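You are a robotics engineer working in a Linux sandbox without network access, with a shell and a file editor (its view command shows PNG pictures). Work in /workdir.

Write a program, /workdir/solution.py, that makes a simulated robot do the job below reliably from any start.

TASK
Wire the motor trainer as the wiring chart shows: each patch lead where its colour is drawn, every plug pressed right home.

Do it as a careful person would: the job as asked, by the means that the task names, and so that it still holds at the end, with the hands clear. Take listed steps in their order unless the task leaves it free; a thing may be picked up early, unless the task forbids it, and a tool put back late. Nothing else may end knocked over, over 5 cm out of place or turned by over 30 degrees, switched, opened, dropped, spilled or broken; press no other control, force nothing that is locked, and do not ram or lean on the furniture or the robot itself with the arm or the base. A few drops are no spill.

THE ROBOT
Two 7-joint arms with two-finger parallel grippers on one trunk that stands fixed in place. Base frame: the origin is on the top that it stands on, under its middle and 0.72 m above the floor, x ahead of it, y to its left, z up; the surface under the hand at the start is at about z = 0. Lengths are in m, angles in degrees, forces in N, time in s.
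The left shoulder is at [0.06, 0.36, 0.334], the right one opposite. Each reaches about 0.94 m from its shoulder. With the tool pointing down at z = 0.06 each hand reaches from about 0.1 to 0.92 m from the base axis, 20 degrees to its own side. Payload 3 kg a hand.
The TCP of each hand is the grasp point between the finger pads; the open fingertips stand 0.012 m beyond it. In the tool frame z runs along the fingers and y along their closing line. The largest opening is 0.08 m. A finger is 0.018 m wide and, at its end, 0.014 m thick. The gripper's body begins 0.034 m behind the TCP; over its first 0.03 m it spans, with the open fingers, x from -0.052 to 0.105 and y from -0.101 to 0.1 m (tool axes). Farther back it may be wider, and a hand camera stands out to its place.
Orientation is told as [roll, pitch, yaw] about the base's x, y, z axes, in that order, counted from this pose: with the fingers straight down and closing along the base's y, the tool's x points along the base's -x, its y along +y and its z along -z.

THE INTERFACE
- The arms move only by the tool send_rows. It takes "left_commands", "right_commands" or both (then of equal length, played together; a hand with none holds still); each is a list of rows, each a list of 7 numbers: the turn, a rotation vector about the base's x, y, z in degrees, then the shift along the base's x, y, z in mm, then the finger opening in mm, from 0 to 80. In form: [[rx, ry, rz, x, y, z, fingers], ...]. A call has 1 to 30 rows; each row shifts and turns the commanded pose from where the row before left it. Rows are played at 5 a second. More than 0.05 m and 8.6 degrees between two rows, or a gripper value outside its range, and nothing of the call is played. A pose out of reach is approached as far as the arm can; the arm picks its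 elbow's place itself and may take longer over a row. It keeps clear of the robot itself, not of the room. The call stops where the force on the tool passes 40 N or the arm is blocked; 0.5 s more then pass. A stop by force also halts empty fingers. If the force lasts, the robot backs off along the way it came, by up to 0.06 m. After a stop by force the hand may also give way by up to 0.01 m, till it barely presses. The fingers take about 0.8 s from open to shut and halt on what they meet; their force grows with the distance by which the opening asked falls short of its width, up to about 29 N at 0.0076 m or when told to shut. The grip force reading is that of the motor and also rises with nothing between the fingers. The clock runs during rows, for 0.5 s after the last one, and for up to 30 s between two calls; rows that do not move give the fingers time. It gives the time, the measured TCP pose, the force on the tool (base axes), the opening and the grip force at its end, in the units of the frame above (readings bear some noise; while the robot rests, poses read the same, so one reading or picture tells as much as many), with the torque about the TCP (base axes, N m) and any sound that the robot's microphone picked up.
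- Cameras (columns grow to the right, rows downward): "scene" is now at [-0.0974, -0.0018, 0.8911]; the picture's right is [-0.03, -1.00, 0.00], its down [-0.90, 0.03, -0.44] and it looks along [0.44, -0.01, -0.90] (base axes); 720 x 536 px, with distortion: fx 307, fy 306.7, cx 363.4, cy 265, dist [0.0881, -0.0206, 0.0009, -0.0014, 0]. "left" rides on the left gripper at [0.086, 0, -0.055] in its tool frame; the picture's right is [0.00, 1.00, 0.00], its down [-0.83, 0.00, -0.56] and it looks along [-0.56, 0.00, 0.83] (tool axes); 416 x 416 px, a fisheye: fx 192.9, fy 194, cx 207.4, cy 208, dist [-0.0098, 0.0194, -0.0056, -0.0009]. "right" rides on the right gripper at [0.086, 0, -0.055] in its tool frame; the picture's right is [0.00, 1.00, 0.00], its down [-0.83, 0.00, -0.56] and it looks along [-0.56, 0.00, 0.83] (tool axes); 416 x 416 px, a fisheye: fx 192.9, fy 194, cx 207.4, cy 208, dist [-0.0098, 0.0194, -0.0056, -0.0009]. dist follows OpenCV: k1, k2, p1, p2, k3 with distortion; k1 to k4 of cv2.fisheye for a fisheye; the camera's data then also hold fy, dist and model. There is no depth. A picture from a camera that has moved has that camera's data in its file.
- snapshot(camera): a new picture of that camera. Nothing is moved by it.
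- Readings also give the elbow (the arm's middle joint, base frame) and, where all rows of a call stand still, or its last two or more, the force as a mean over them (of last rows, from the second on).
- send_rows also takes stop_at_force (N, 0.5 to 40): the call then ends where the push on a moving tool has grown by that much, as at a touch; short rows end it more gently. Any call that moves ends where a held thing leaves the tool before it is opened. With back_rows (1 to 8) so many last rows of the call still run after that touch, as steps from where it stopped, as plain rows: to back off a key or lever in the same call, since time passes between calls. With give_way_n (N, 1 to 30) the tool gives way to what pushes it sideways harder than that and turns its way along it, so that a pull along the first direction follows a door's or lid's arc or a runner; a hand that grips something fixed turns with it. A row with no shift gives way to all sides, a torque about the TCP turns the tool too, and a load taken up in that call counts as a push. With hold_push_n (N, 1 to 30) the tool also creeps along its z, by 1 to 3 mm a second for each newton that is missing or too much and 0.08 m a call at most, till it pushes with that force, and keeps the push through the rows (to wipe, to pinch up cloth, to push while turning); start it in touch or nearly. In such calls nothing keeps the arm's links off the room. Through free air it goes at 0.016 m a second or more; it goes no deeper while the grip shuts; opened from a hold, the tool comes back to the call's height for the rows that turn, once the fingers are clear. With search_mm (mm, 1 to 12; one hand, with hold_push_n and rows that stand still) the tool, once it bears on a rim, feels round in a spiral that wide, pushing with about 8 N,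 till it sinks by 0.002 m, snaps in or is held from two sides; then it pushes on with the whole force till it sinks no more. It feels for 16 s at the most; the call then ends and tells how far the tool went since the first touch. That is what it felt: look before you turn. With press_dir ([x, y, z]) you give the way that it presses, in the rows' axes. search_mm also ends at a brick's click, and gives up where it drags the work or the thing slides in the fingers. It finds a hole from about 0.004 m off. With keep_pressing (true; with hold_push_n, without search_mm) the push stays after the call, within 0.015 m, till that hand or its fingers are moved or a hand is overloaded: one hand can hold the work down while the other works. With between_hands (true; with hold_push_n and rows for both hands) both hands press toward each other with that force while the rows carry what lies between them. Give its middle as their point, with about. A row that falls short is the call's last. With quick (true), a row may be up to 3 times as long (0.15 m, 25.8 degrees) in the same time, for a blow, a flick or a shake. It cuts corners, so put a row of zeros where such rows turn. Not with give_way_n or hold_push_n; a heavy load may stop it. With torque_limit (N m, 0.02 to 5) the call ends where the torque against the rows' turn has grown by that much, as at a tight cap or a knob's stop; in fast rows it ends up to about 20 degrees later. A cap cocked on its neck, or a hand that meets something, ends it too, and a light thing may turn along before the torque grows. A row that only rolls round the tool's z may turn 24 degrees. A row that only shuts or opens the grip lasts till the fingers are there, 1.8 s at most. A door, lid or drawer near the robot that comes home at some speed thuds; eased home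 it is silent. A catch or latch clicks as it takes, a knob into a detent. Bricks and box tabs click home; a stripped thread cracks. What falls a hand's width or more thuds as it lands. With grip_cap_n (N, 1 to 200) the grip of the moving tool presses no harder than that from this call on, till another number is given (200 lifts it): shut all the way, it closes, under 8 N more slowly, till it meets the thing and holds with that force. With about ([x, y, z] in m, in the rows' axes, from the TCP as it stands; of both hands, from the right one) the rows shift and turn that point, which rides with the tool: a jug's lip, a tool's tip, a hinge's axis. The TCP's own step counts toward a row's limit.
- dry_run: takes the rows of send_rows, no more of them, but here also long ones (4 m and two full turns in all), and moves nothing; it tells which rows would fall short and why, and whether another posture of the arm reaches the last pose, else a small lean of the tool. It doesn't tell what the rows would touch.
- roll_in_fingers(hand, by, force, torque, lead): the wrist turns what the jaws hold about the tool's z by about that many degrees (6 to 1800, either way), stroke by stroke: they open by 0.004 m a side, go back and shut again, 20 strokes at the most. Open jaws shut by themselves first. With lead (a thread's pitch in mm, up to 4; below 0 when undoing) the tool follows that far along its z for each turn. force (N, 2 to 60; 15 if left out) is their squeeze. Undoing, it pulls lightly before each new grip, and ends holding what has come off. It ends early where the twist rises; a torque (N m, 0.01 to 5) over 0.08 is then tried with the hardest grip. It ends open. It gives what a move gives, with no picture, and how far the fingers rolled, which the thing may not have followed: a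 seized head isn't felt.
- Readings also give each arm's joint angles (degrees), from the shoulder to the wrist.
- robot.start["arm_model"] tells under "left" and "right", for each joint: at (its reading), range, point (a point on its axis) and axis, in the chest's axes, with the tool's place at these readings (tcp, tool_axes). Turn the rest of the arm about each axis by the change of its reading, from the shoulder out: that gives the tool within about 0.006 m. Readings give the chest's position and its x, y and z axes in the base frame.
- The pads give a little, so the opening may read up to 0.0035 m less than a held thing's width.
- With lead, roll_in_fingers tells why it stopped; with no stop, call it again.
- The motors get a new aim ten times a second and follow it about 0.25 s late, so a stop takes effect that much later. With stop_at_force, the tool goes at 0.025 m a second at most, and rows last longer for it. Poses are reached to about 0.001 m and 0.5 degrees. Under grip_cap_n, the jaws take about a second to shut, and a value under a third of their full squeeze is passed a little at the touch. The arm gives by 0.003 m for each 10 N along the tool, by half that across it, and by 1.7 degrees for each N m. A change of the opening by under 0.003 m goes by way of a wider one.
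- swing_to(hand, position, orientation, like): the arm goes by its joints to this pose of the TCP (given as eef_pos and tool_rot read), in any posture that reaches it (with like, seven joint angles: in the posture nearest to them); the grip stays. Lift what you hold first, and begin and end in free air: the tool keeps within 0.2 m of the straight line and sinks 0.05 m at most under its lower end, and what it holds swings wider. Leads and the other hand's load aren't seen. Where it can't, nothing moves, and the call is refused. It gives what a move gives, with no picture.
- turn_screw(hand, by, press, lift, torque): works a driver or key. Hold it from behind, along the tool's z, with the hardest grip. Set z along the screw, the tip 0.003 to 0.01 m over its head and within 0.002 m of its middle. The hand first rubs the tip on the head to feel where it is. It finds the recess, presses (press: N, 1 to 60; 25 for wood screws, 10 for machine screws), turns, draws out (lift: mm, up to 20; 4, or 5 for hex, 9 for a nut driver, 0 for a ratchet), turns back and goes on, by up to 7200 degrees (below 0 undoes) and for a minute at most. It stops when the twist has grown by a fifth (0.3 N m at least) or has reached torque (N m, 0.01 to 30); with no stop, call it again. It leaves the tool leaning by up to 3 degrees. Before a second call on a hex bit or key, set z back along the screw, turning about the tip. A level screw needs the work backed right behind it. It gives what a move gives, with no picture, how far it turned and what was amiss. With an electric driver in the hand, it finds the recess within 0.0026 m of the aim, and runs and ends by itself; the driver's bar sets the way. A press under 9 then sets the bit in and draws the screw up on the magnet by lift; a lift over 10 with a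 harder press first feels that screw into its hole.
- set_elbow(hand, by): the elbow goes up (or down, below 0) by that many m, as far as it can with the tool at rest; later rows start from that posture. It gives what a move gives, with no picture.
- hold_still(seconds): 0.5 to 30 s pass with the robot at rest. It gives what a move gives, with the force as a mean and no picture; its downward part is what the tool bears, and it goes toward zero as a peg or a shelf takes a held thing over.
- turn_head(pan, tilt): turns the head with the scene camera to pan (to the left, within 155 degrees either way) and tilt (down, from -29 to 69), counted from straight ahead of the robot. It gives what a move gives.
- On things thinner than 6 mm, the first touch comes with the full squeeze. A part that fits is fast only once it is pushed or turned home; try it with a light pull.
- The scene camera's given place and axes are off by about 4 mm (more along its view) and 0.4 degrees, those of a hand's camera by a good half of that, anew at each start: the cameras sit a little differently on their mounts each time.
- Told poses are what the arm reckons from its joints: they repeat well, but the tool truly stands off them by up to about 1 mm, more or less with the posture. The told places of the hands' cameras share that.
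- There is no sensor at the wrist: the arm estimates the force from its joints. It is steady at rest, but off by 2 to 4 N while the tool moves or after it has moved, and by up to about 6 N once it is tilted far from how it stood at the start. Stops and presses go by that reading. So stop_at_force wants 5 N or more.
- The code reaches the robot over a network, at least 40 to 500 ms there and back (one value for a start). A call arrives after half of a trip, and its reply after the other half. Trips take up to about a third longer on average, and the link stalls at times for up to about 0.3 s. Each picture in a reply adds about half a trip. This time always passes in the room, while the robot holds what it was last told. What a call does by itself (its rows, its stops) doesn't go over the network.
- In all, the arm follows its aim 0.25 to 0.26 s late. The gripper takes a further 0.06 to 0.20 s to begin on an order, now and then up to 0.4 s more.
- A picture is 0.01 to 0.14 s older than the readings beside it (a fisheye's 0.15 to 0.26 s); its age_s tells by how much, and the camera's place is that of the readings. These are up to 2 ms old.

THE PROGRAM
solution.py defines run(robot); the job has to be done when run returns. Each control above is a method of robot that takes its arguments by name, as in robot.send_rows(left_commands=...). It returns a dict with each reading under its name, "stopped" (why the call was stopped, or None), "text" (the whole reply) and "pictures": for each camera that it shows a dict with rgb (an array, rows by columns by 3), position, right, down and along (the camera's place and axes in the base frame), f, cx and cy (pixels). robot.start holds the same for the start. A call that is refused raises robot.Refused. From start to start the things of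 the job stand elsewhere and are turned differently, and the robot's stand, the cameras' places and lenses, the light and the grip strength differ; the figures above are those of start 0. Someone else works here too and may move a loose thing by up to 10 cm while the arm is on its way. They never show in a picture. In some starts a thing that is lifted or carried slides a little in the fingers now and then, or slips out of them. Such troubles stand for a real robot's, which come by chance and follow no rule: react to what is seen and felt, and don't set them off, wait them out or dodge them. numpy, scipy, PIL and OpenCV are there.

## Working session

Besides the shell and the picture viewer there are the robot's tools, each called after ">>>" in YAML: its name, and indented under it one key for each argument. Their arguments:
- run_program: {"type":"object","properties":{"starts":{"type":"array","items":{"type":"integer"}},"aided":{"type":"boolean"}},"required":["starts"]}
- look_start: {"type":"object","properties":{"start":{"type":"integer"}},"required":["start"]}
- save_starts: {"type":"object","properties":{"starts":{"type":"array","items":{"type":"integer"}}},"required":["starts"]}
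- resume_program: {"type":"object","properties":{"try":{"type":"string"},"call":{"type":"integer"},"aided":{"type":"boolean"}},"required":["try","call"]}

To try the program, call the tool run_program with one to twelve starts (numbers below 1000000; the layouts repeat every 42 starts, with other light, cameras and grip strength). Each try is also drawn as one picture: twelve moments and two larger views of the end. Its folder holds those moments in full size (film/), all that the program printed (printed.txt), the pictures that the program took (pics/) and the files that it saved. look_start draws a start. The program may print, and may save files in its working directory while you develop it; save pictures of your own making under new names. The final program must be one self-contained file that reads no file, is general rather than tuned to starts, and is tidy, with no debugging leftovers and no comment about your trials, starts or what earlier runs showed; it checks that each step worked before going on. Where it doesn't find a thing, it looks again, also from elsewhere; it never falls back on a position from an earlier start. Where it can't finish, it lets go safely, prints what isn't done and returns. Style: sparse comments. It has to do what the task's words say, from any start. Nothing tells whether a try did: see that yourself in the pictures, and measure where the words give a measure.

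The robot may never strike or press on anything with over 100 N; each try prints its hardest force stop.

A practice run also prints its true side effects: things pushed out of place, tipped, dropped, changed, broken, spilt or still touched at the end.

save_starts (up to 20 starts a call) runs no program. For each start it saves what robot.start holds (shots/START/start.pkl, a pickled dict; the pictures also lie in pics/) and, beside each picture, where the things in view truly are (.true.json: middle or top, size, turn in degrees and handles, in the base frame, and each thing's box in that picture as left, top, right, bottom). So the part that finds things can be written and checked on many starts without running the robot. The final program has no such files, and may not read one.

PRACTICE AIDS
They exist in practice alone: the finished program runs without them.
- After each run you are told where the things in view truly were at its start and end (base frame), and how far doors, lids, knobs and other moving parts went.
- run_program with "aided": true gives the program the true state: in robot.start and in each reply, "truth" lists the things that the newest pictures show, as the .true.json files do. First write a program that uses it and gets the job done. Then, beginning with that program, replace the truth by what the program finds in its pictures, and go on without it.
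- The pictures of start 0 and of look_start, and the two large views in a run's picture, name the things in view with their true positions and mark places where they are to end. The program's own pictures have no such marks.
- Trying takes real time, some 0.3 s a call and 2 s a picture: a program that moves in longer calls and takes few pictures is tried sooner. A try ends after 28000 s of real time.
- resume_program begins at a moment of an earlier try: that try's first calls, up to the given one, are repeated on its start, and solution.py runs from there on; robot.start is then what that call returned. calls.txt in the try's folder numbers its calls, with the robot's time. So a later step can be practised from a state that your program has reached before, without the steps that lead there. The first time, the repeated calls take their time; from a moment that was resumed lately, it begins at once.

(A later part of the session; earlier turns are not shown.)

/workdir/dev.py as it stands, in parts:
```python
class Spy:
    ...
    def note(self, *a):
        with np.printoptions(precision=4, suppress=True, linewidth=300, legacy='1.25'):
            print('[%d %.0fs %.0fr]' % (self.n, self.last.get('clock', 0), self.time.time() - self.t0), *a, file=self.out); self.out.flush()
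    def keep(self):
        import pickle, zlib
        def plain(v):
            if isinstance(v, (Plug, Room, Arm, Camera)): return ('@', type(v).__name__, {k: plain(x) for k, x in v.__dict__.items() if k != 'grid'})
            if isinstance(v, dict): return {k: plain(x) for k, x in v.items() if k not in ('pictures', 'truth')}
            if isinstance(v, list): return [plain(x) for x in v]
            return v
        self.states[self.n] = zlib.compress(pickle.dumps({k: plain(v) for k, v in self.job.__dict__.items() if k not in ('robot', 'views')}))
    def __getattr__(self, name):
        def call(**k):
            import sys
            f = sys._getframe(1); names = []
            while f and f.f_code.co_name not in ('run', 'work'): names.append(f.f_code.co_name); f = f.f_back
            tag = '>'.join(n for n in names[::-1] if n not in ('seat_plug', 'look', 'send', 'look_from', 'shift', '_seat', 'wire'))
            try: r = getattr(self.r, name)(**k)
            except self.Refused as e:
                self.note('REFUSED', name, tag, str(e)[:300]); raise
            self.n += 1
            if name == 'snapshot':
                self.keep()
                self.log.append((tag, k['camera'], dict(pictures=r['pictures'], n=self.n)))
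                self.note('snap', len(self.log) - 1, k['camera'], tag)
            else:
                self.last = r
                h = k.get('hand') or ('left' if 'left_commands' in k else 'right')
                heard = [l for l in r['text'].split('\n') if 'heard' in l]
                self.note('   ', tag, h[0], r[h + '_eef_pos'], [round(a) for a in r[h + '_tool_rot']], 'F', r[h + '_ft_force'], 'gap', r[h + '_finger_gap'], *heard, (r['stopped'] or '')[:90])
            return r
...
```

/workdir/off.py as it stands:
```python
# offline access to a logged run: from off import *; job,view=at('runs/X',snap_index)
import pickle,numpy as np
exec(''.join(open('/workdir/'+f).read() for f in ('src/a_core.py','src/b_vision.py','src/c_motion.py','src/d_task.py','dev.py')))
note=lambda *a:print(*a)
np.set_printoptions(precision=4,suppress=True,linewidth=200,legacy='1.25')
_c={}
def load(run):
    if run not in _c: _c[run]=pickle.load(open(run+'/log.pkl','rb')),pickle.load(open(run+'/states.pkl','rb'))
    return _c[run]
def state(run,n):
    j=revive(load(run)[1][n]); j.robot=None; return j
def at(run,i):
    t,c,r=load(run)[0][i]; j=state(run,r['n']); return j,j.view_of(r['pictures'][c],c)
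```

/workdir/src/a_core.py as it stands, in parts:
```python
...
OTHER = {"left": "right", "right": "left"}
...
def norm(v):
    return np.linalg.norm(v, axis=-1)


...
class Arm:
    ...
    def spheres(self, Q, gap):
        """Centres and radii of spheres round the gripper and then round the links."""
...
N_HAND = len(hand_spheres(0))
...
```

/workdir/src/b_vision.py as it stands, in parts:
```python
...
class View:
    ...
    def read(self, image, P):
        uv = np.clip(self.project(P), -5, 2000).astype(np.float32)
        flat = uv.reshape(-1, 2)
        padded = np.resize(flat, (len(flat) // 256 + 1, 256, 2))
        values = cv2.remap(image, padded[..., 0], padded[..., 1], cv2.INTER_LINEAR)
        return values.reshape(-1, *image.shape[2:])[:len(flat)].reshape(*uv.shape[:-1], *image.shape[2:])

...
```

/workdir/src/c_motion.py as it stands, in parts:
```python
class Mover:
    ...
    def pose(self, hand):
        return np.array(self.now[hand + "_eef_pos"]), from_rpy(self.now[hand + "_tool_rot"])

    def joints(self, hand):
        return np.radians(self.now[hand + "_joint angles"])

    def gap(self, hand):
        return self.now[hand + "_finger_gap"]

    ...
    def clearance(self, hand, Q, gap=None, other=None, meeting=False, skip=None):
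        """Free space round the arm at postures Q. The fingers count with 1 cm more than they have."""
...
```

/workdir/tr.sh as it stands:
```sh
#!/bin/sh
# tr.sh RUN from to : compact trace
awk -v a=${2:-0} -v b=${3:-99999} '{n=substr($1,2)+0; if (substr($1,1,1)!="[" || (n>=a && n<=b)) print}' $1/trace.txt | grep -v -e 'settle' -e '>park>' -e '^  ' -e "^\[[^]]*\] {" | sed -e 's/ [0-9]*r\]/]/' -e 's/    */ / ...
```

```bash
cd /workdir; ./tr.sh runs/016_start10 301 326 150; echo; ./tr.sh runs/016_start23 56 70 150;  ./tr.sh runs/016_start23 124 130 150; ./tr.sh runs/016_start23 171 181 190; ./tr.sh runs/016_start23 205 213 190
```

```text
[301 470s] snap 51 left insert>let_go
[301 470s] ===== yellow
[302 474s] locate>survey>swing l [0.3897, 0.1376, 0.1811] [8, 0, -4] F [-1.2, -0.1, 0.1] gap 0.0205 
[303 476s] locate>survey>swing l [0.3844, 0.3139, 0.1625] [11, 14, 6] F [0.4, -0.2, -0.5] gap 0.0205 
[305 476s] snap 52 left locate>survey
[305 476s] yellow [(([0.2933, 0.3208, 0.0055]), ([-0.9542, -0.2991, -0.0005]), 0.8), (([0.2845, 0.3494, 0.0057]), ([-0.953 , -0.3029, -0.0004]), 0.8)]
[307 483s] pick>swing r [0.3142, 0.2618, 0.1532] [-1, -1, 16] F [0.2, -0.5, 1.6] gap 0.0216 
[308 485s] pick>swing r [0.2825, 0.3171, 0.0735] [0, 0, 17] F [0.2, -1.8, 1.4] gap 0.0216 
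[310 486s] snap 53 right pick
[311 487s] pick>line r [0.281, 0.3198, 0.0357] [0, 0, 15] F [-1.1, -1.1, 4.0] gap 0.0148 
[312 488s] pick>line r [0.2812, 0.3191, 0.0128] [0, 0, 15] F [0.1, -0.7, 3.2] gap 0.0148 
[313 489s] pick>grip r [0.2812, 0.3191, 0.0129] [0, 0, 15] F [0.1, 0.0, 3.4] gap 0.0029 
[314 490s] pick>line r [0.2808, 0.3187, 0.053] [0, 0, 15] F [0.6, -1.8, 0.8] gap 0.0029 
[315 493s] pick>rise>line r [0.2811, 0.319, 0.3424] [0, 0, 15] F [-0.9, -0.5, 2.4] gap 0.0029 
[315 493s] TROUBLE the right arm did not get where it was sent
[315 493s] REFUSED swing_to recover>put_down>swing it found no way there; nothing moved
[316 496s] recover>put_down>swing>line r [0.1957, 0.2328, 0.3423] [0, 0, 35] F [0.7, -0.3, 0.9] gap 0.0029 
[316 496s] TROUBLE the right arm did not get where it was sent
[317 497s] recover>withdraw>grip r [0.1957, 0.2329, 0.3421] [0, 0, 35] F [0.2, -0.7, 1.7] gap 0.0108 heard: thud 
[318 498s] recover>withdraw>line r [0.1957, 0.2322, 0.3926] [0, 0, 35] F [-1.8, -1.4, 1.7] gap 0.0108 
[319 501s] ===== orange
[320 505s] locate>survey>swing l [0.315, -0.273, 0.2523] [-4, -1, -22] F [-1.3, 1.1, -0.9] gap 0.0205 
[321 506s] locate>survey>swing l [0.2792, -0.314, 0.1857] [-5, -1, -22] F [-0.5, 1.9, 0.4] gap 0.0205 
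[323 508s] snap 54 left locate>survey
[323 508s] orange [(([ 0.1987, -0.287 ,  0.0058]), ([-0.989 ,  0.1473,  0.0095]), 0.77), (([ 0.1942, -0.3166,  0.0056]), ([-0.9899,  0.1418, -0.004 ])
[324 510s] pick>grip l [0.278, -0.314, 0.186] [-5, -1, -22] F [-0.6, 1.8, 0.3] gap 0.0223 
[324 510s] REFUSED swing_to pick>swing it found no way there; nothing moved
[325 512s] pick>swing>line l [0.2121, -0.293, 0.1036] [-1, 0, -12] F [1.4, 1.2, -0.8] gap 0.0223 
[325 512s] TROUBLE the left arm did not get where it was sent
[326 513s] recover>withdraw>line l [0.2132, -0.2915, 0.1538] [-1, 0, -12] F [-0.4, 1.0, -1.0] gap 0.0223 

[56 102s] hand_over>line r [0.4194, -0.0174, 0.4346] [48, -9, 23] F [0.8, -1.2, 0.5] gap 0.0262 
[57 104s] hand_over>grip r [0.4197, -0.0182, 0.4341] [48, -9, 23] F [1.7, -1.7, -0.4] gap 0.0109 
[58 106s] hand_over>grip l [0.4043, 0.0045, 0.4174] [-1, -41, -55] F [-2.4, 1.0, 0.9] gap 0.0224 
[59 107s] hand_over>line l [0.3831, 0.0381, 0.4631] [-1, -41, -55] F [-2.3, 1.0, 0.9] gap 0.0224 
[60 110s] REFUSED swing_to insert>trail>swing it found no way there; nothing moved
[61 115s] insert>trail>swing>line r [0.496, -0.1994, 0.5557] [13, 14, 5] F [0.2, 1.5, -0.3] gap 0.0109 
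[61 115s] REFUSED swing_to insert>trail>swing it found no way there; nothing moved
[62 118s] insert>trail>swing>line r [0.4842, -0.3186, 0.4405] [0, -15, 0] F [-0.2, 1.8, -0.2] gap 0.0048 
[63 125s] insert>trail>through r [0.3534, -0.0927, 0.1255] [0, -15, 0] F [1.6, -1.3, 0.1] gap 0.0048 
[64 126s] insert>trail>through r [0.3368, -0.0637, 0.1369] [0, -15, 0] F [-0.7, 0.3, -0.2] gap 0.0048 
[65 128s] insert>line r [0.3379, -0.0636, 0.0904] [0, -15, 0] F [1.1, -0.3, 17.2] gap 0.0049 
[66 128s] snap 14 right insert
[67 130s] insert>press>line r [0.34, -0.0614, 0.0905] [0, -16, 0] F [1.3, 0.1, 4.9] gap 0.0053 the force on the tool changed by as much as was asked; 
[67 130s] short [0.0033 0.0022 0.0345] False
[68 147s] insert r [0.3358, -0.0634, 0.0925] [0, -16, 0] F [1.6, 0.2, 10.5] gap 0.0047 
[69 149s] insert>line r [0.3355, -0.0641, 0.1603] [0, -16, 0] F [1.4, 0.5, -1.4] gap 0.0047 
[69 149s] TROUBLE the blue plug did not go into socket M2
[70 152s] recover>put_down>swing r [0.2686, -0.1651, 0.1602] [0, 30, -33] F [0.2, 0.2, -1.7] gap 0.0047 
[124 257s] pick>rise>line l [0.3472, 0.2631, 0.1103] [0, 11, -98] F [-0.6, 0.9, -0.2] gap 0.0024 
[125 260s] hand_over>swing l [0.4083, 0.1853, 0.1546] [-7, -18, -94] F [-1.8, 0.7, 0.3] gap 0.0024 
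[126 261s] hand_over>grip r [0.5003, -0.4406, 0.42] [0, 0, 0] F [0.0, 0.7, 1.1] gap 0.0265 
[127 263s] hand_over>swing r [0.5182, -0.375, 0.4526] [10, -6, 6] F [-0.8, 0.3, -0.4] gap 0.0265 
[127 263s] REFUSED swing_to hand_over>swing it found no way there; nothing moved
[128 269s] hand_over>swing>line r [0.3928, 0.1095, 0.2147] [44, -4, -17] F [1.5, 0.8, -0.3] gap 0.0265 
[128 269s] TROUBLE the right arm did not get where it was sent
[129 270s] recover>withdraw>line r [0.392, 0.1063, 0.2183] [44, -4, -17] F [0.9, 2.1, 0.5] gap 0.0265 
[129 270s] TROUBLE the right arm did not get where it was sent
[171 348s] snap 28 right insert>let_go
[171 348s] ===== green
[172 351s] locate>survey>swing r [0.4193, -0.2243, 0.1663] [1, 12, 0] F [-0.2, 1.5, -1.2] gap 0.0199 
[174 352s] snap 29 right locate>survey
[174 352s] green [(([ 0.3544, -0.2227,  0.0059]), ([-0.9654, -0.2606,  0.0125]), 0.61), (([ 0.3531, -0.2105,  0.0057]), ([-0.9643, -0.2649,  0.0042]), 0.58)]
[175 355s] pick>grip r [0.4195, -0.2239, 0.1662] [1, 13, 0] F [-0.3, 1.4, -1.4] gap 0.0149 
[176 357s] pick>swing r [0.3447, -0.2243, 0.077] [0, 21, 15] F [0.9, 1.9, -1.3] gap 0.0149 
[178 358s] snap 30 right pick
[179 360s] pick>line r [0.3449, -0.2253, 0.0397] [0, 28, 15] F [-0.6, 0.5, -0.8] gap 0.0149 
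[180 362s] pick>line r [0.3452, -0.2248, 0.02] [0, 28, 15] F [0.2, 2.0, 0.6] gap 0.0149 the force on the tool changed by as much as was asked; the 
[180 362s] TROUBLE the fingers met something beside the green plug
[181 363s] recover>withdraw>line r [0.3671, -0.2185, 0.0635] [0, 28, 15] F [0.6, 1.2, -0.6] gap 0.0149 
[205 411s] ===== orange
[206 415s] locate>survey>swing l [0.3016, -0.2096, 0.1772] [-8, 4, -15] F [-0.6, -0.1, 1.0] gap 0.0224 
[208 417s] snap 34 left locate>survey
[208 417s] orange [(([ 0.2181, -0.1945,  0.0057]), ([-0.9165,  0.4001,  0.0052]), 0.73), (([ 0.2069, -0.2219,  0.0056]), ([-0.9229,  0.3851,  0.0013]), 0.73)]
[208 417s] REFUSED swing_to pick>swing it found no way there; nothing moved
[209 421s] pick>swing>line l [0.2, -0.2168, 0.0773] [0, 0, -22] F [-0.4, 0.3, -0.4] gap 0.0224 
[211 422s] snap 35 left pick
[212 424s] pick>line l [0.2006, -0.2176, 0.0406] [0, 2, -22] F [0.2, 0.9, -0.2] gap 0.0224 
[212 424s] TROUBLE the left arm did not get where it was sent
[213 425s] recover>withdraw>line l [0.2021, -0.2175, 0.0899] [0, 2, -22] F [-0.6, -0.4, -0.7] gap 0.0224 
```

```bash
cd /workdir; python3 - <<'EOF'
s=open('dev.py').read()
s=s.replace("self.note('REFUSED', name, tag, str(e)[:300]); raise","self.n += 1; self.keep(); self.note('REFUSED', name, tag, str(e)[:300], k if name == 'swing_to' else ''); raise")
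s=s.replace("(r['stopped'] or '')[:90])","(r['stopped'] or '')[:90], *[l[:200] for l in r['text'].split('\\n') if 'short' in l or 'reach' in l])")
open('dev.py','w').write(s)
EOF
cat > t5.py <<'EOF'
from off import *
for run,n,h in (('runs/016_start10',315,'right'),('runs/016_start10',316,'right'),('runs/016_start10',325,'left'),('runs/016_start23',128,'right'),('runs/016_start23',212,'left'),('runs/016_start23',239,'right'),('runs/016_start10',356,'right')):
    j=state(run,n); q=j.joints(h)[None]
    P,r=j.arms[h].spheres(q,j.gap(h)); P2,r2=j.arms[OTHER[h]].spheres(j.joints(OTHER[h])[None],j.gap(OTHER[h]))
    d=norm(P[0][:,None]-P2[0])-r[:,None]-r2; a,b=np.unravel_index(d.argmin(),d.shape)
    print(n,h,np.degrees(q[0]).round(),np.degrees(j.joints(OTHER[h])).round(),j.pose(h)[0],j.clearance(h,q),j.clearance(h,q,other=False),round(d.min(),3),a-N_HAND,b-N_HAND,P[0,a],P2[0,b])
EOF
python3 t5.py; ./tr.sh runs/016_start10 353 357 150;  ./tr.sh runs/016_start23 236 240 150
```

```text
315 right [62. 32. 14. 73. -8. 77. 60.] [ -5. -20.  -5. 127.  -2.  73.  -9.] [0.2811 0.319  0.3424] [0.0472] [0.0525] 0.059 1 6 [0.2802 0.32   0.5721] [0.1863 0.3915 0.6962]
316 right [ 59.  10.  20. 104.  -4.  66.  44.] [ -5. -20.  -5. 127.  -2.  73.  -9.] [0.1957 0.2328 0.3423] [0.0035] [0.0167] 0.015 -39 12 [0.139  0.2998 0.3906] [0.0647 0.3003 0.3339]
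325 left [ 49.  43.  32.  99. -29.  46.  82.] [ -2. -21.  -8. 127.  -3.  73.  -8.] [ 0.2121 -0.293   0.1036] [0.0168] [0.0168] 0.035 1 11 [ 0.2134 -0.2879  0.334 ] [ 0.0615 -0.2999  0.3339]
128 right [ 42.  11.  19. 128. 118.   4. -43.] [  15.   -6.    8.  155.   36.   37. -103.] [0.3928 0.1095 0.2147] [0.0058] [0.1176] 0.018 -1 -33 [0.3935 0.1325 0.2245] [0.4056 0.1664 0.2177]
212 left [ 58.  37.  18. 115. -18.  31.  65.] [ -1. -21.  -8. 127.  -3.  73.  -8.] [ 0.2006 -0.2176  0.0406] [0.0346] [0.0346] 0.061 1 11 [ 0.2069 -0.2188  0.2709] [ 0.0613 -0.3003  0.334 ]
239 right [49. 25. 21. 75. -3. 64. -4.] [ -5. -20.  -4. 127.  -2.  74.  -9.] [0.3545 0.317  0.4436] [0.0488] [0.0961] 0.061 -60 -38 [0.4391 0.283  0.4836] [0.4997 0.3676 0.4957]
356 right [ 51.  24.  18.  75. -10.  64.  21.] [ -5. -20.  -5. 127.  -2.  73.  -9.] [0.3792 0.307  0.4416] [0.0546] [0.0922] 0.067 -33 -38 [0.4013 0.3155 0.503 ] [0.5004 0.3683 0.4948]
[353 553s] hand_over>grip l [0.4137, -0.0032, 0.4462] [-14, -38, -66] F [-2.4, -0.1, 2.0] gap 0.0216 
[354 554s] hand_over>line l [0.4129, 0.036, 0.4925] [-14, -38, -66] F [-2.0, -1.3, 1.7] gap 0.0216 
[355 556s] REFUSED swing_to insert>trail>swing it found no way there; nothing moved
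[356 561s] insert>trail>swing>line r [0.3792, 0.307, 0.4416] [4, -17, 48] F [-0.6, -2.2, 3.3] gap 0.0115 
[356 561s] TROUBLE the right arm did not get where it was sent
[356 561s] REFUSED swing_to recover>put_down>swing it found no way there; nothing moved
[357 565s] recover>put_down>swing>line r [0.3801, 0.2951, 0.454] [-15, -13, 97] F [0.2, 0.3, 1.3] gap 0.0115 
[357 565s] TROUBLE the right arm did not get where it was sent
[236 467s] hand_over>grip l [0.4298, 0.1115, 0.4515] [-18, -43, -60] F [-2.0, 1.7, 0.9] gap 0.0223 
[237 468s] hand_over>line l [0.4267, 0.1553, 0.4925] [-18, -43, -60] F [-1.3, 1.5, 0.1] gap 0.0224 
[238 471s] REFUSED swing_to insert>trail>swing it found no way there; nothing moved
[239 475s] insert>trail>swing>line r [0.3545, 0.317, 0.4436] [5, -18, 71] F [-0.5, -0.6, -0.1] gap 0.0108 
[239 475s] TROUBLE the right arm did not get where it was sent
[239 475s] REFUSED swing_to recover>put_down>swing it found no way there; nothing moved
[240 477s] recover>put_down>swing>line r [0.3539, 0.3156, 0.4441] [5, -17, 70] F [-0.9, 0.3, 0.0] gap 0.0108 
[240 477s] TROUBLE the right arm did not get where it was sent
```

```bash
cd /workdir && ls && wc -l src/* dev.py && cat build.sh
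```

```text
__pycache__
base.py
build.sh
cal.py
ch.py
col.py
dev.py
e1.py
e2.py
e3.py
e4.py
e5.py
e6.py
ed.py
grid.py
k1.py
k2.py
kin.py
lg.py
lib0.py
mont.py
off.py
pics
runs
shots
solution.py
src
start0
t1.py
t2.py
t3.py
t4.py
t5.py
t6.py
tr.sh
tri.py
v
  242 src/a_core.py
  446 src/b_vision.py
  203 src/c_motion.py
  652 src/d_task.py
   91 dev.py
 1634 total
#!/bin/sh
# build.sh [run call]
cd /workdir; cat src/a_core.py src/b_vision.py src/c_motion.py src/d_task.py dev.py > solution.py
if [ -n "$1" ]; then python3 -c "
import pickle,base64,sys
s=pickle.load(open('$1/states.pkl','rb'))[$2]
print('RESUME =',repr(($2,base64.b64encode(s).decode())))" >> solution.py; fi
python3 -m py_compile solution.py
```

```bash
cd /workdir && cat src/a_core.py src/c_motion.py
```

```text
"""Wires the motor trainer as its chart shows.

The plugs lie flat and have to go in upright: one hand picks a plug up by its
pin, the other takes it over by the body and presses it into its socket.
"""
from collections import namedtuple
from contextlib import suppress
from itertools import product

import cv2
import numpy as np
from scipy.optimize import least_squares, linear_sum_assignment
from scipy.spatial.transform import Rotation

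X, Y, Z = np.eye(3)
DOWN = np.diag([-1.0, 1.0, -1.0])
HANDS = ("left", "right")
OTHER = {"left": "right", "right": "left"}

# The trainer's face, measured from its middle (x away from the robot, y to the left).
SOCKETS = {
    "+12": (0.0601, 0.0780), "0 V": (0.0221, 0.0779), "PWM": (-0.0360, 0.0777),
    "COUNT": (-0.0739, 0.0776), "V+": (0.0603, 0.0220), "GND": (0.0163, 0.0218),
    "IN": (-0.0357, 0.0216), "A": (0.0384, -0.0221), "B": (-0.0095, -0.0222),
    "M1": (0.0167, -0.0841), "M2": (-0.0272, -0.0843), "ENC": (-0.0712, -0.0845),
}
NAMES = list(SOCKETS)
LAYOUT = np.array(list(SOCKETS.values()))
SOCKET_TOP, RING_TOP = 0.035, 0.0365
TRAINER_HALF = np.array([0.098, 0.129, 0.035])
ROTOR = np.array([0.050, -0.092])

# The chart repeats the face, enlarged, on a leaning board.
CHART_LEAN, CHART_SCALE, CHART_MIDDLE, CHART_HEIGHT, CHART_WIDTH = 30.0, 1.4, 0.139, 0.303, 0.424

# Hue and saturation of the leads' colours, with the trainer's face taken as white.
HUES = {"red": (0, 0.66), "orange": (22, 0.68), "yellow": (47, 0.64), "green": (137, 0.52), "blue": (-137, 0.58)}
COLOURS = [*HUES, "black"]

# A plug, measured from the front face of its body.
PIN, BODY, CONE, RADIUS = 0.017, 0.028, 0.008, 0.0055
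CORD = 0.27


class Trouble(Exception):
    """A step did not work out."""


def unit(v):
    v = np.asarray(v, float)
    return v / (np.linalg.norm(v, axis=-1, keepdims=True) + 1e-12)


def norm(v):
    return np.linalg.norm(v, axis=-1)


def turn(axis, degrees):
    return Rotation.from_rotvec(unit(axis) * np.radians(degrees)).as_matrix()


def frame(z, x):
    z = unit(z)
    x = unit(x - z * (x @ z))
    return np.array([x, np.cross(z, x), z]).T


def from_rpy(angles):
    return Rotation.from_euler("xyz", angles, degrees=True).as_matrix() @ DOWN


def angle_between(A, B):
    trace = np.einsum("...ij,...ij->...", A, B)
    return np.degrees(np.arccos(np.clip((trace - 1) / 2, -1, 1)))


def heading(degrees):
    return turn(Z, degrees) @ X


def box_distance(P, low, high):
    d = np.maximum(np.asarray(low) - P, P - np.asarray(high))
    return norm(np.maximum(d, 0)) + np.minimum(d.max(-1), 0)


def post_distance(P, xy, top):
    return np.hypot(norm(P[..., :2] - xy), np.maximum(P[..., 2] - top, 0))


def hand_spheres(gap):
    """Spheres (x, y, z, radius) that fill the gripper, in the tool frame."""
    s = [(x, y, -0.047, 0.013) for x in (-0.008, 0.008) for y in np.linspace(-0.088, 0.088, 11)]
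    s += [(0, y, -0.075, 0.031) for y in np.linspace(-0.072, 0.072, 5)]
    s += [(-0.038, y, z, 0.015) for y in (-0.008, 0.008) for z in (-0.053, -0.078)]
    s += [(0.086, 0, -0.055, 0.021), (0.06, 0, -0.085, 0.014)]
    s += [(0, 0, -0.13, 0.047), (0, 0.055, -0.135, 0.027), (0, -0.055, -0.135, 0.027)]
    for side in (-1, 1):
        s += [(x, side * (gap / 2 + 0.017), -0.026, 0.009) for x in (-0.003, 0.003)]
        s += [(x, side * (gap / 2 + 0.011), -0.011, 0.007) for x in (-0.003, 0.003)]
        s += [(x, side * (gap / 2 + y), z, 0.004)
              for x in (-0.005, 0.005) for y in (0.004, 0.010) for z in (0.0, 0.008)]
    return np.array(s)


class Arm:
    """Kinematics of one arm, for many postures at once."""

    def __init__(self, start, hand):
        model = start["arm_model"][hand]
        chest = np.array(start["chest position"])
        axes = np.array(start["chest axes"])
        self.q0 = np.radians(model["at"])
        self.limits = np.radians(model["range"])
        self.mid = self.limits.mean(1)
        self.half = self.limits[:, 1] - self.mid
        self.points = np.array(model["point"]) @ axes + chest
        self.axes = unit(np.array(model["axis"]) @ axes)
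        self.tcp = np.array(model["tcp"]) @ axes + chest
        self.tool = (np.array(model["tool_axes"]) @ axes).T
        self.cross = np.array([np.cross(np.eye(3), a) for a in self.axes])
        self.seeds = np.radians([[q1, q2, q3, 140, q5, 40, 0]
                                 for q1, q2, q3 in ((25, 10, 20), (-25, 35, 75))
                                 for q5 in (-70, 10, 100)])

    def fk(self, Q):
        n = len(Q)
        R, t = np.tile(np.eye(3), (n, 1, 1)), np.zeros((n, 3))
        points, axes = np.empty((n, 7, 3)), np.empty((n, 7, 3))
        for i, K in enumerate(self.cross):
            points[:, i] = R @ self.points[i] + t
            axes[:, i] = R @ self.axes[i]
            d = (Q[:, i] - self.q0[i])[:, None, None]
            R = R @ (np.eye(3) + np.sin(d) * K + (1 - np.cos(d)) * (K @ K))
            t = points[:, i] - R @ self.points[i]
        return R @ self.tcp + t, R @ self.tool, points, axes

    def ik(self, p, R, Q, steps=24, relax=True):
        """Postures for poses (p, R) from seeds Q, and their margin to the joint limits in degrees."""
        Q = np.array(Q, float)
        for step in range(steps):
            tcp, tool, points, axes = self.fk(Q)
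            z = tool[:, :, 2]
            error = np.hstack([p - tcp, 0.3 * (R[:, :, 2] - z)])
            J = np.concatenate([np.cross(axes, tcp[:, None] - points),
                                0.3 * np.cross(axes, z[:, None])], 2)[:, :6]
            drift = np.zeros((len(Q), 6))
            if relax and step < steps - 5:
                u = ((Q - self.mid) / self.half)[:, :6]
                drift = -0.8 * u ** 7 - 0.25 * u * [1, 0.3, 1, 0, 0.3, 0]
            rest = error - np.einsum("nij,ni->nj", J, drift)
            G = np.swapaxes(J, 1, 2) @ J + 1e-4 * np.eye(6)
            dq = drift + (J @ np.linalg.solve(G, rest[..., None]))[..., 0]
            dq *= np.minimum(1, 0.4 / (np.abs(dq).max(1, keepdims=True) + 1e-9))
            Q[:, :6] = np.clip(Q[:, :6] + dq, *self.limits[:6].T)
        tcp, tool, _, axes = self.fk(Q)
        have, want = tool[:, :, 0], R[:, :, 0]
        roll = np.arctan2((np.cross(have, want) * axes[:, 6]).sum(1), (have * want).sum(1))
        Q[:, 6] = (Q[:, 6] + roll - self.mid[6] + np.pi) % (2 * np.pi) - np.pi + self.mid[6]
        margin = np.degrees((self.half - np.abs(Q - self.mid)).min(1))
        missed = norm(p - tcp) + 0.3 * norm(R[:, :, 2] - tool[:, :, 2]) > 0.002
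        return Q, np.where(missed, -90.0, margin)

    def spheres(self, Q, gap):
        """Centres and radii of spheres round the gripper and then round the links."""
        tcp, tool, points, axes = self.fk(Q)
        hand = hand_spheres(gap)
        shoulder, elbow, wrist = points[:, 1], points[:, 3], points[:, 5]
        fore = axes[:, 4] * np.sign(((wrist - elbow) * axes[:, 4]).sum(1))[:, None]
        side, z = axes[:, 5], tool[:, :, 2]
        links = [(tcp - 0.18 * z, 0.05), (tcp - 0.23 * z, 0.052), (wrist, 0.055),
                 (wrist + 0.07 * side, 0.055), (wrist - 0.08 * fore + 0.08 * side, 0.04),
                 (wrist - 0.16 * fore + 0.05 * side, 0.05), (wrist - 0.24 * fore, 0.06),
                 (wrist - 0.31 * fore, 0.06), (elbow + 0.05 * axes[:, 3], 0.06),
                 (elbow - 0.05 * axes[:, 3], 0.06), (0.4 * shoulder + 0.6 * points[:, 2], 0.065),
                 (shoulder + 0.06 * axes[:, 1], 0.065), (shoulder - 0.06 * axes[:, 1], 0.065)]
        centres = np.concatenate([tcp[:, None] + hand[:, :3] @ np.swapaxes(tool, 1, 2),
                                  np.stack([c for c, _ in links], 1)], 1)
        return centres, np.r_[hand[:, 3], [r for _, r in links]]

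    def awkwardness(self, Q):
        tcp, _, points, axes = self.fk(Q)
        J = np.concatenate([np.cross(axes, tcp[:, None] - points), 0.3 * axes], 2)
        weakest = np.sqrt(np.abs(np.linalg.eigvalsh(np.swapaxes(J, 1, 2) @ J)[:, 0]))
        margin = np.degrees(self.half - np.abs(Q - self.mid))
        tight = (np.maximum(1 - margin / [30, 30, 30, 18, 30, 35, 25], 0) ** 2).sum(1)
        twisted = np.maximum(np.abs(Q[:, 2]) - 0.5, 0)
        return 2 * tight + np.maximum(1 - weakest / 0.05, 0) * 2 + np.maximum(0.55 - points[:, 3, 2], 0) * 5 + twisted


N_HAND = len(hand_spheres(0))
FINGERS = np.arange(N_HAND) >= N_HAND - 24


class Room:
    """What stands in the arms' way."""

    def __init__(self, bases):
        self.bases = bases
        self.trainer = None
        self.chart = None
        self.filled = {}

    def on_trainer(self, xy, z=SOCKET_TOP):
        xy = np.asarray(xy, float)
        flat = np.concatenate([xy, np.zeros_like(xy[..., :1])], -1)
        return flat @ turn(Z, self.trainer[2]).T + [*self.trainer[:2], z]

    def socket(self, name):
        return self.on_trainer(SOCKETS[name])

    def in_trainer_frame(self, P):
        return (P - [*self.trainer[:2], 0]) @ turn(Z, self.trainer[2])

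    def trainer_distance(self, P):
        return box_distance(self.in_trainer_frame(P), -TRAINER_HALF, TRAINER_HALF)

    def chart_frame(self):
        """The middle of the chart's foot, and its axes: up the face, to the left, out of the face."""
        return np.array([*self.chart[:2], 0]), turn(Z, self.chart[2]) @ turn(Y, CHART_LEAN - 90)

    def chart_distance(self, P):
        foot, axes = self.chart_frame()
        half = CHART_WIDTH / 2
        return box_distance((P - foot) @ axes, (-0.01, -half, -0.2), (CHART_HEIGHT, half, 0))

    def distance(self, P, skip=None):
        """Distance from the fixed things other than the table top."""
        d = np.minimum(0.74 - P[..., 0], box_distance(P, (0.15, -2, -1), (1, -0.45, 0.17)))
        d = np.minimum(d, box_distance(P, (0.5, -2, -1), (1, -0.45, 0.32)))
        d = np.minimum(d, box_distance(P, (-0.06, -0.04, 0), (0.062, 0.04, 0.16)))
        d = np.minimum(d, box_distance(P, (-0.15, -0.035, 0), (0.03, 0.035, 1.0)))
        for base in self.bases:
            d = np.minimum(d, post_distance(P, base[:2], 0.26) - 0.072)
        if self.chart is not None:
            d = np.minimum(d, self.chart_distance(P))
        if self.trainer is not None:
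            d = np.minimum(d, self.trainer_distance(P))
            d = np.minimum(d, post_distance(P, self.on_trainer(ROTOR)[:2], 0.042) - 0.018)
            for name in self.filled:
                if name != skip:
                    d = np.minimum(d, post_distance(P, self.socket(name)[:2], SOCKET_TOP + 0.032) - RADIUS)
        return d


class Mover:
    """Plans and plays the arms' moves and keeps the latest readings."""

    def __init__(self, robot):
        self.robot = robot
        self.now = robot.start
        self.arms = {h: Arm(robot.start, h) for h in HANDS}
        self.room = Room([arm.points[0] for arm in self.arms.values()])
        self.opening = {h: self.gap(h) for h in HANDS}
        self.aim = {h: self.pose(h) for h in HANDS}
        self.rng = np.random.default_rng(0)

    def pose(self, hand):
        return np.array(self.now[hand + "_eef_pos"]), from_rpy(self.now[hand + "_tool_rot"])

    def joints(self, hand):
        return np.radians(self.now[hand + "_joint angles"])

    def gap(self, hand):
        return self.now[hand + "_finger_gap"]

    def force(self, hand):
        return np.array(self.now.get(hand + "_mean force", self.now[hand + "_ft_force"]))

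    def clearance(self, hand, Q, gap=None, other=None, meeting=False, skip=None):
        """Free space round the arm at postures Q. The fingers count with 1 cm more than they have."""
        gap = self.opening[hand] if gap is None else gap
        P, r = self.arms[hand].spheres(Q, gap)
        d = np.minimum(self.room.distance(P[:, :-2], skip), P[:, :-2, 2]) - r[:-2]
        d[:, :N_HAND] += 0.01 * FINGERS
        d[:, N_HAND:] -= 0.008
        own = norm(P[:, :N_HAND + 2, None] - P[:, None, -3:]) - r[:N_HAND + 2, None] - r[-3:]
        free = np.minimum(d.min(1), own.min((1, 2)))
        if other is False:
            return free
        other = self.joints(OTHER[hand]) if other is None else other
        P2, r2 = self.arms[OTHER[hand]].spheres(np.atleast_2d(other), self.opening[OTHER[hand]])
        square = (P * P).sum(2)[:, :, None] + (P2 * P2).sum(2)[:, None] - 2 * P @ np.swapaxes(P2, 1, 2)
        between = np.sqrt(np.abs(square)) - r[:, None] - r2 - 0.012
        if meeting:
            between[:, :N_HAND, :N_HAND] = 1
        return np.minimum(free, between.min((1, 2)))

    def postures(self, hand, poses, near=None, **around):
        """The best posture for each pose, with its cost (infinite where there is none)."""
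        arm = self.arms[hand]
        near = self.joints(hand) if near is None else near
        seeds = np.vstack([near, arm.seeds])
        n, k = len(poses), len(seeds)
        p = np.repeat([pose[0] for pose in poses], k, 0)
        R = np.repeat([pose[1] for pose in poses], k, 0)
        Q, margin = arm.ik(p, R, np.tile(seeds, (n, 1)))
        cost = np.full(n * k, np.inf)
        ok = np.flatnonzero(margin > 3)
        if len(ok):
            free = self.clearance(hand, Q[ok], **around)
            ease = arm.awkwardness(Q[ok]) + 0.15 * norm(Q[ok] - near) + np.maximum(0.02 - free, 0) * 60
            cost[ok] = np.where(free > 0.003, ease, np.inf)
        best = cost.reshape(n, k).argmin(1) + k * np.arange(n)
        return Q[best], cost[best]

    def follow(self, hand, q, p, R):
        """The posture that a short straight move from q to (p, R) ends in, or None."""
        Q, margin = self.arms[hand].ik(p[None], R[None], q[None], steps=10, relax=False)
        return Q[0] if margin[0] > 2 and np.abs(Q[0] - q).max() < 1.3 else None

    def trace(self, hand, q, poses):
        """The postures that straight moves from q lead to, pose after pose, or None."""
        path = [q]
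        for pose in poses:
            path.append(self.follow(hand, path[-1], *pose))
            if path[-1] is None:
                return None

    def rise(self, hand, height):
        """Goes straight up to a height, or as near to it as the arm can."""
        p, R = self.aim[hand]
        for z in np.arange(height, p[2] + 0.005, -0.04):
            path = self.trace(hand, self.joints(hand), [(p + (z - p[2]) * t * Z, R) for t in (0.3, 0.6, 1)])
            if path is not None:
                free = self.clearance(hand, path)
                if free.min() > min(free[0] - 0.002, 0.008):
                    self.shift(hand, (z - p[2]) * Z, step=0.03)
                    return

    def route(self, hand, goal, floor=0.0, anchor=None, reach=CORD, **around):
        """Postures to swing through, keeping the TCP over `floor` and within `reach` of `anchor`."""
        arm, start = self.arms[hand], self.joints(hand)
        t = np.linspace(0, 1, 13)[:, None]
        fade = np.clip(1 - 3 * t[:, 0], 0, 1)
        lack = 0.015 - np.clip(self.clearance(hand, np.array([start, goal]), **around) - 0.004, -0.03, 0.015)
        ends = arm.fk(np.array([start, goal]))[0]
        low = np.minimum(ends[:, 2] - 0.005, floor)
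        far = None if anchor is None else np.maximum(norm(ends - anchor) + 0.003, reach).max()

        def passable(A, B, first=False, last=False):
            A, B = np.broadcast_arrays(np.atleast_2d(A), np.atleast_2d(B))
            Q = A[:, None] * (1 - t) + B[:, None] * t
            tcp = arm.fk(Q.reshape(-1, 7))[0].reshape(len(A), len(t), 3)
            straight = tcp[:, :1] * (1 - t) + tcp[:, -1:] * t
            lowest = np.minimum(low[0] if first else floor, low[1] if last else floor)
            ok = tcp[..., 2].min(1) >= np.maximum(lowest, straight[..., 2].min(1) - 0.04)
            ok &= norm(tcp - straight).max(1) < 0.17
            if far is not None:
                ok &= norm(tcp - anchor).max(1) <= far
            if ok.any():
                free = self.clearance(hand, Q[ok].reshape(-1, 7), **around).reshape(-1, len(t))
                ok[ok] = (free >= 0.015 - first * fade * lack[0] - last * fade[::-1] * lack[1]).all(1)
            return ok

        if passable(start, goal, True, True)[0]:
            return [goal]
        for spread in (0.04, 0.08, 0.12, 0.04, 0.16, 0.2):
            share = np.clip(self.rng.uniform(-0.15, 1.15, (70, 1)), 0, 1)
            Q = start * (1 - share) + goal * share
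            p = ends[0] * (1 - share) + ends[1] * share
            p = p + self.rng.normal(size=p.shape) * spread * 0.6 + Z * spread * (1 if far is None else 0.3)
            vias, margin = arm.ik(p, arm.fk(Q)[1], Q, steps=12, relax=False)
            vias = vias[margin > 5]
            if not len(vias):
                continue
            A, B = vias[passable(start, vias, first=True)], vias[passable(vias, goal, last=True)]
            hop = norm(A[:, None] - B)
            length = norm(A - start)[:, None] + hop + (hop > 0) + norm(B - goal)
            i, j = np.unravel_index(np.argsort(length, None)[:60], length.shape)
            for k in np.flatnonzero(passable(A[i], B[j]))[:1] if len(i) else ():
                return [A[i[k]], goal] if hop[i[k], j[k]] == 0 else [A[i[k]], B[j[k]], goal]
        return None

    def swing(self, hand, goal, **limits):
        path = self.route(hand, goal, **limits)
        if path is None:
            raise Trouble(f"no free way for the {hand} arm")
        for q in path:
            p, R = (a[0] for a in self.arms[hand].fk(q[None])[:2])
            angles = Rotation.from_matrix(R @ DOWN).as_euler("xyz", degrees=True)
            try:
                self.now = self.robot.swing_to(hand=hand, position=p.tolist(), orientation=angles.tolist(),
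                                               like=np.degrees(q).tolist())
            except self.robot.Refused:
                self.line(hand, p, R)
            self.aim[hand] = (p, R)
            self.check_arrival(hand)

    def check_arrival(self, hand, slack=0.006):
        (p, R), (aim_p, aim_R) = self.pose(hand), self.aim[hand]
        if self.now["stopped"] or norm(p - aim_p) > slack or angle_between(R, aim_R) > 3:
            self.aim[hand] = (p, R)
            raise Trouble(f"the {hand} arm did not get where it was sent")

    def send(self, hand, rows, **options):
        rows = [[float(v) for v in row] for row in rows]
        try:
            self.now = self.robot.send_rows(**{hand + "_commands": rows}, **options)
        except self.robot.Refused as refusal:
            raise Trouble(str(refusal))
        self.opening[hand] = rows[-1][6] / 1000
        return self.now["stopped"]

    def line(self, hand, p, R=None, gap=None, step=0.025, rest=0, **options):
        """Moves straight. With a force stop among the options, tells whether it touched."""
        p0, R0 = self.aim[hand]
        R = R0 if R is None else R
        gap = 1000 * (self.opening[hand] if gap is None else gap)
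        spin = Rotation.from_matrix(R @ R0.T).as_rotvec(degrees=True)
        n = int(np.ceil(max(norm(p - p0) / step, norm(spin) / 7, 1)))
        rows = [[*spin / n, *(p - p0) * 1000 / n, gap]] * n + [[0] * 6 + [gap]] * rest
        for i in range(0, len(rows), 30):
            if self.send(hand, rows[i:i + 30], **options):
                break
        self.aim[hand] = (p, R)
        if "stop_at_force" in options and self.now["stopped"]:
            way = unit(p - p0)
            self.aim[hand] = (p0 + way * ((self.pose(hand)[0] - p0) @ way), R)
            return True
        self.check_arrival(hand, 0.012 if "stop_at_force" in options else 0.006)
        return False

    def through(self, hand, points, step):
        """Moves through points without stopping at them."""
        rows, (p, R) = [], self.aim[hand]
        for point in points:
            n = int(np.ceil(norm(point - p) / step))
            rows += [[0, 0, 0, *(point - p) * 1000 / n, 1000 * self.opening[hand]]] * n
            p = point
        for i in range(0, len(rows), 30):
            if self.send(hand, rows[i:i + 30]):
                break
        self.aim[hand] = (p, R)
        self.check_arrival(hand)

    def shift(self, hand, by, **options):
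        return self.line(hand, self.aim[hand][0] + by, **options)

    def settle(self, hand):
        self.send(hand, [[0] * 6 + [1000 * self.opening[hand]]])

    def grip(self, hand, gap, **options):
        self.send(hand, [[0] * 6 + [1000 * gap]] * 2, **options)
        return self.gap(hand)
```

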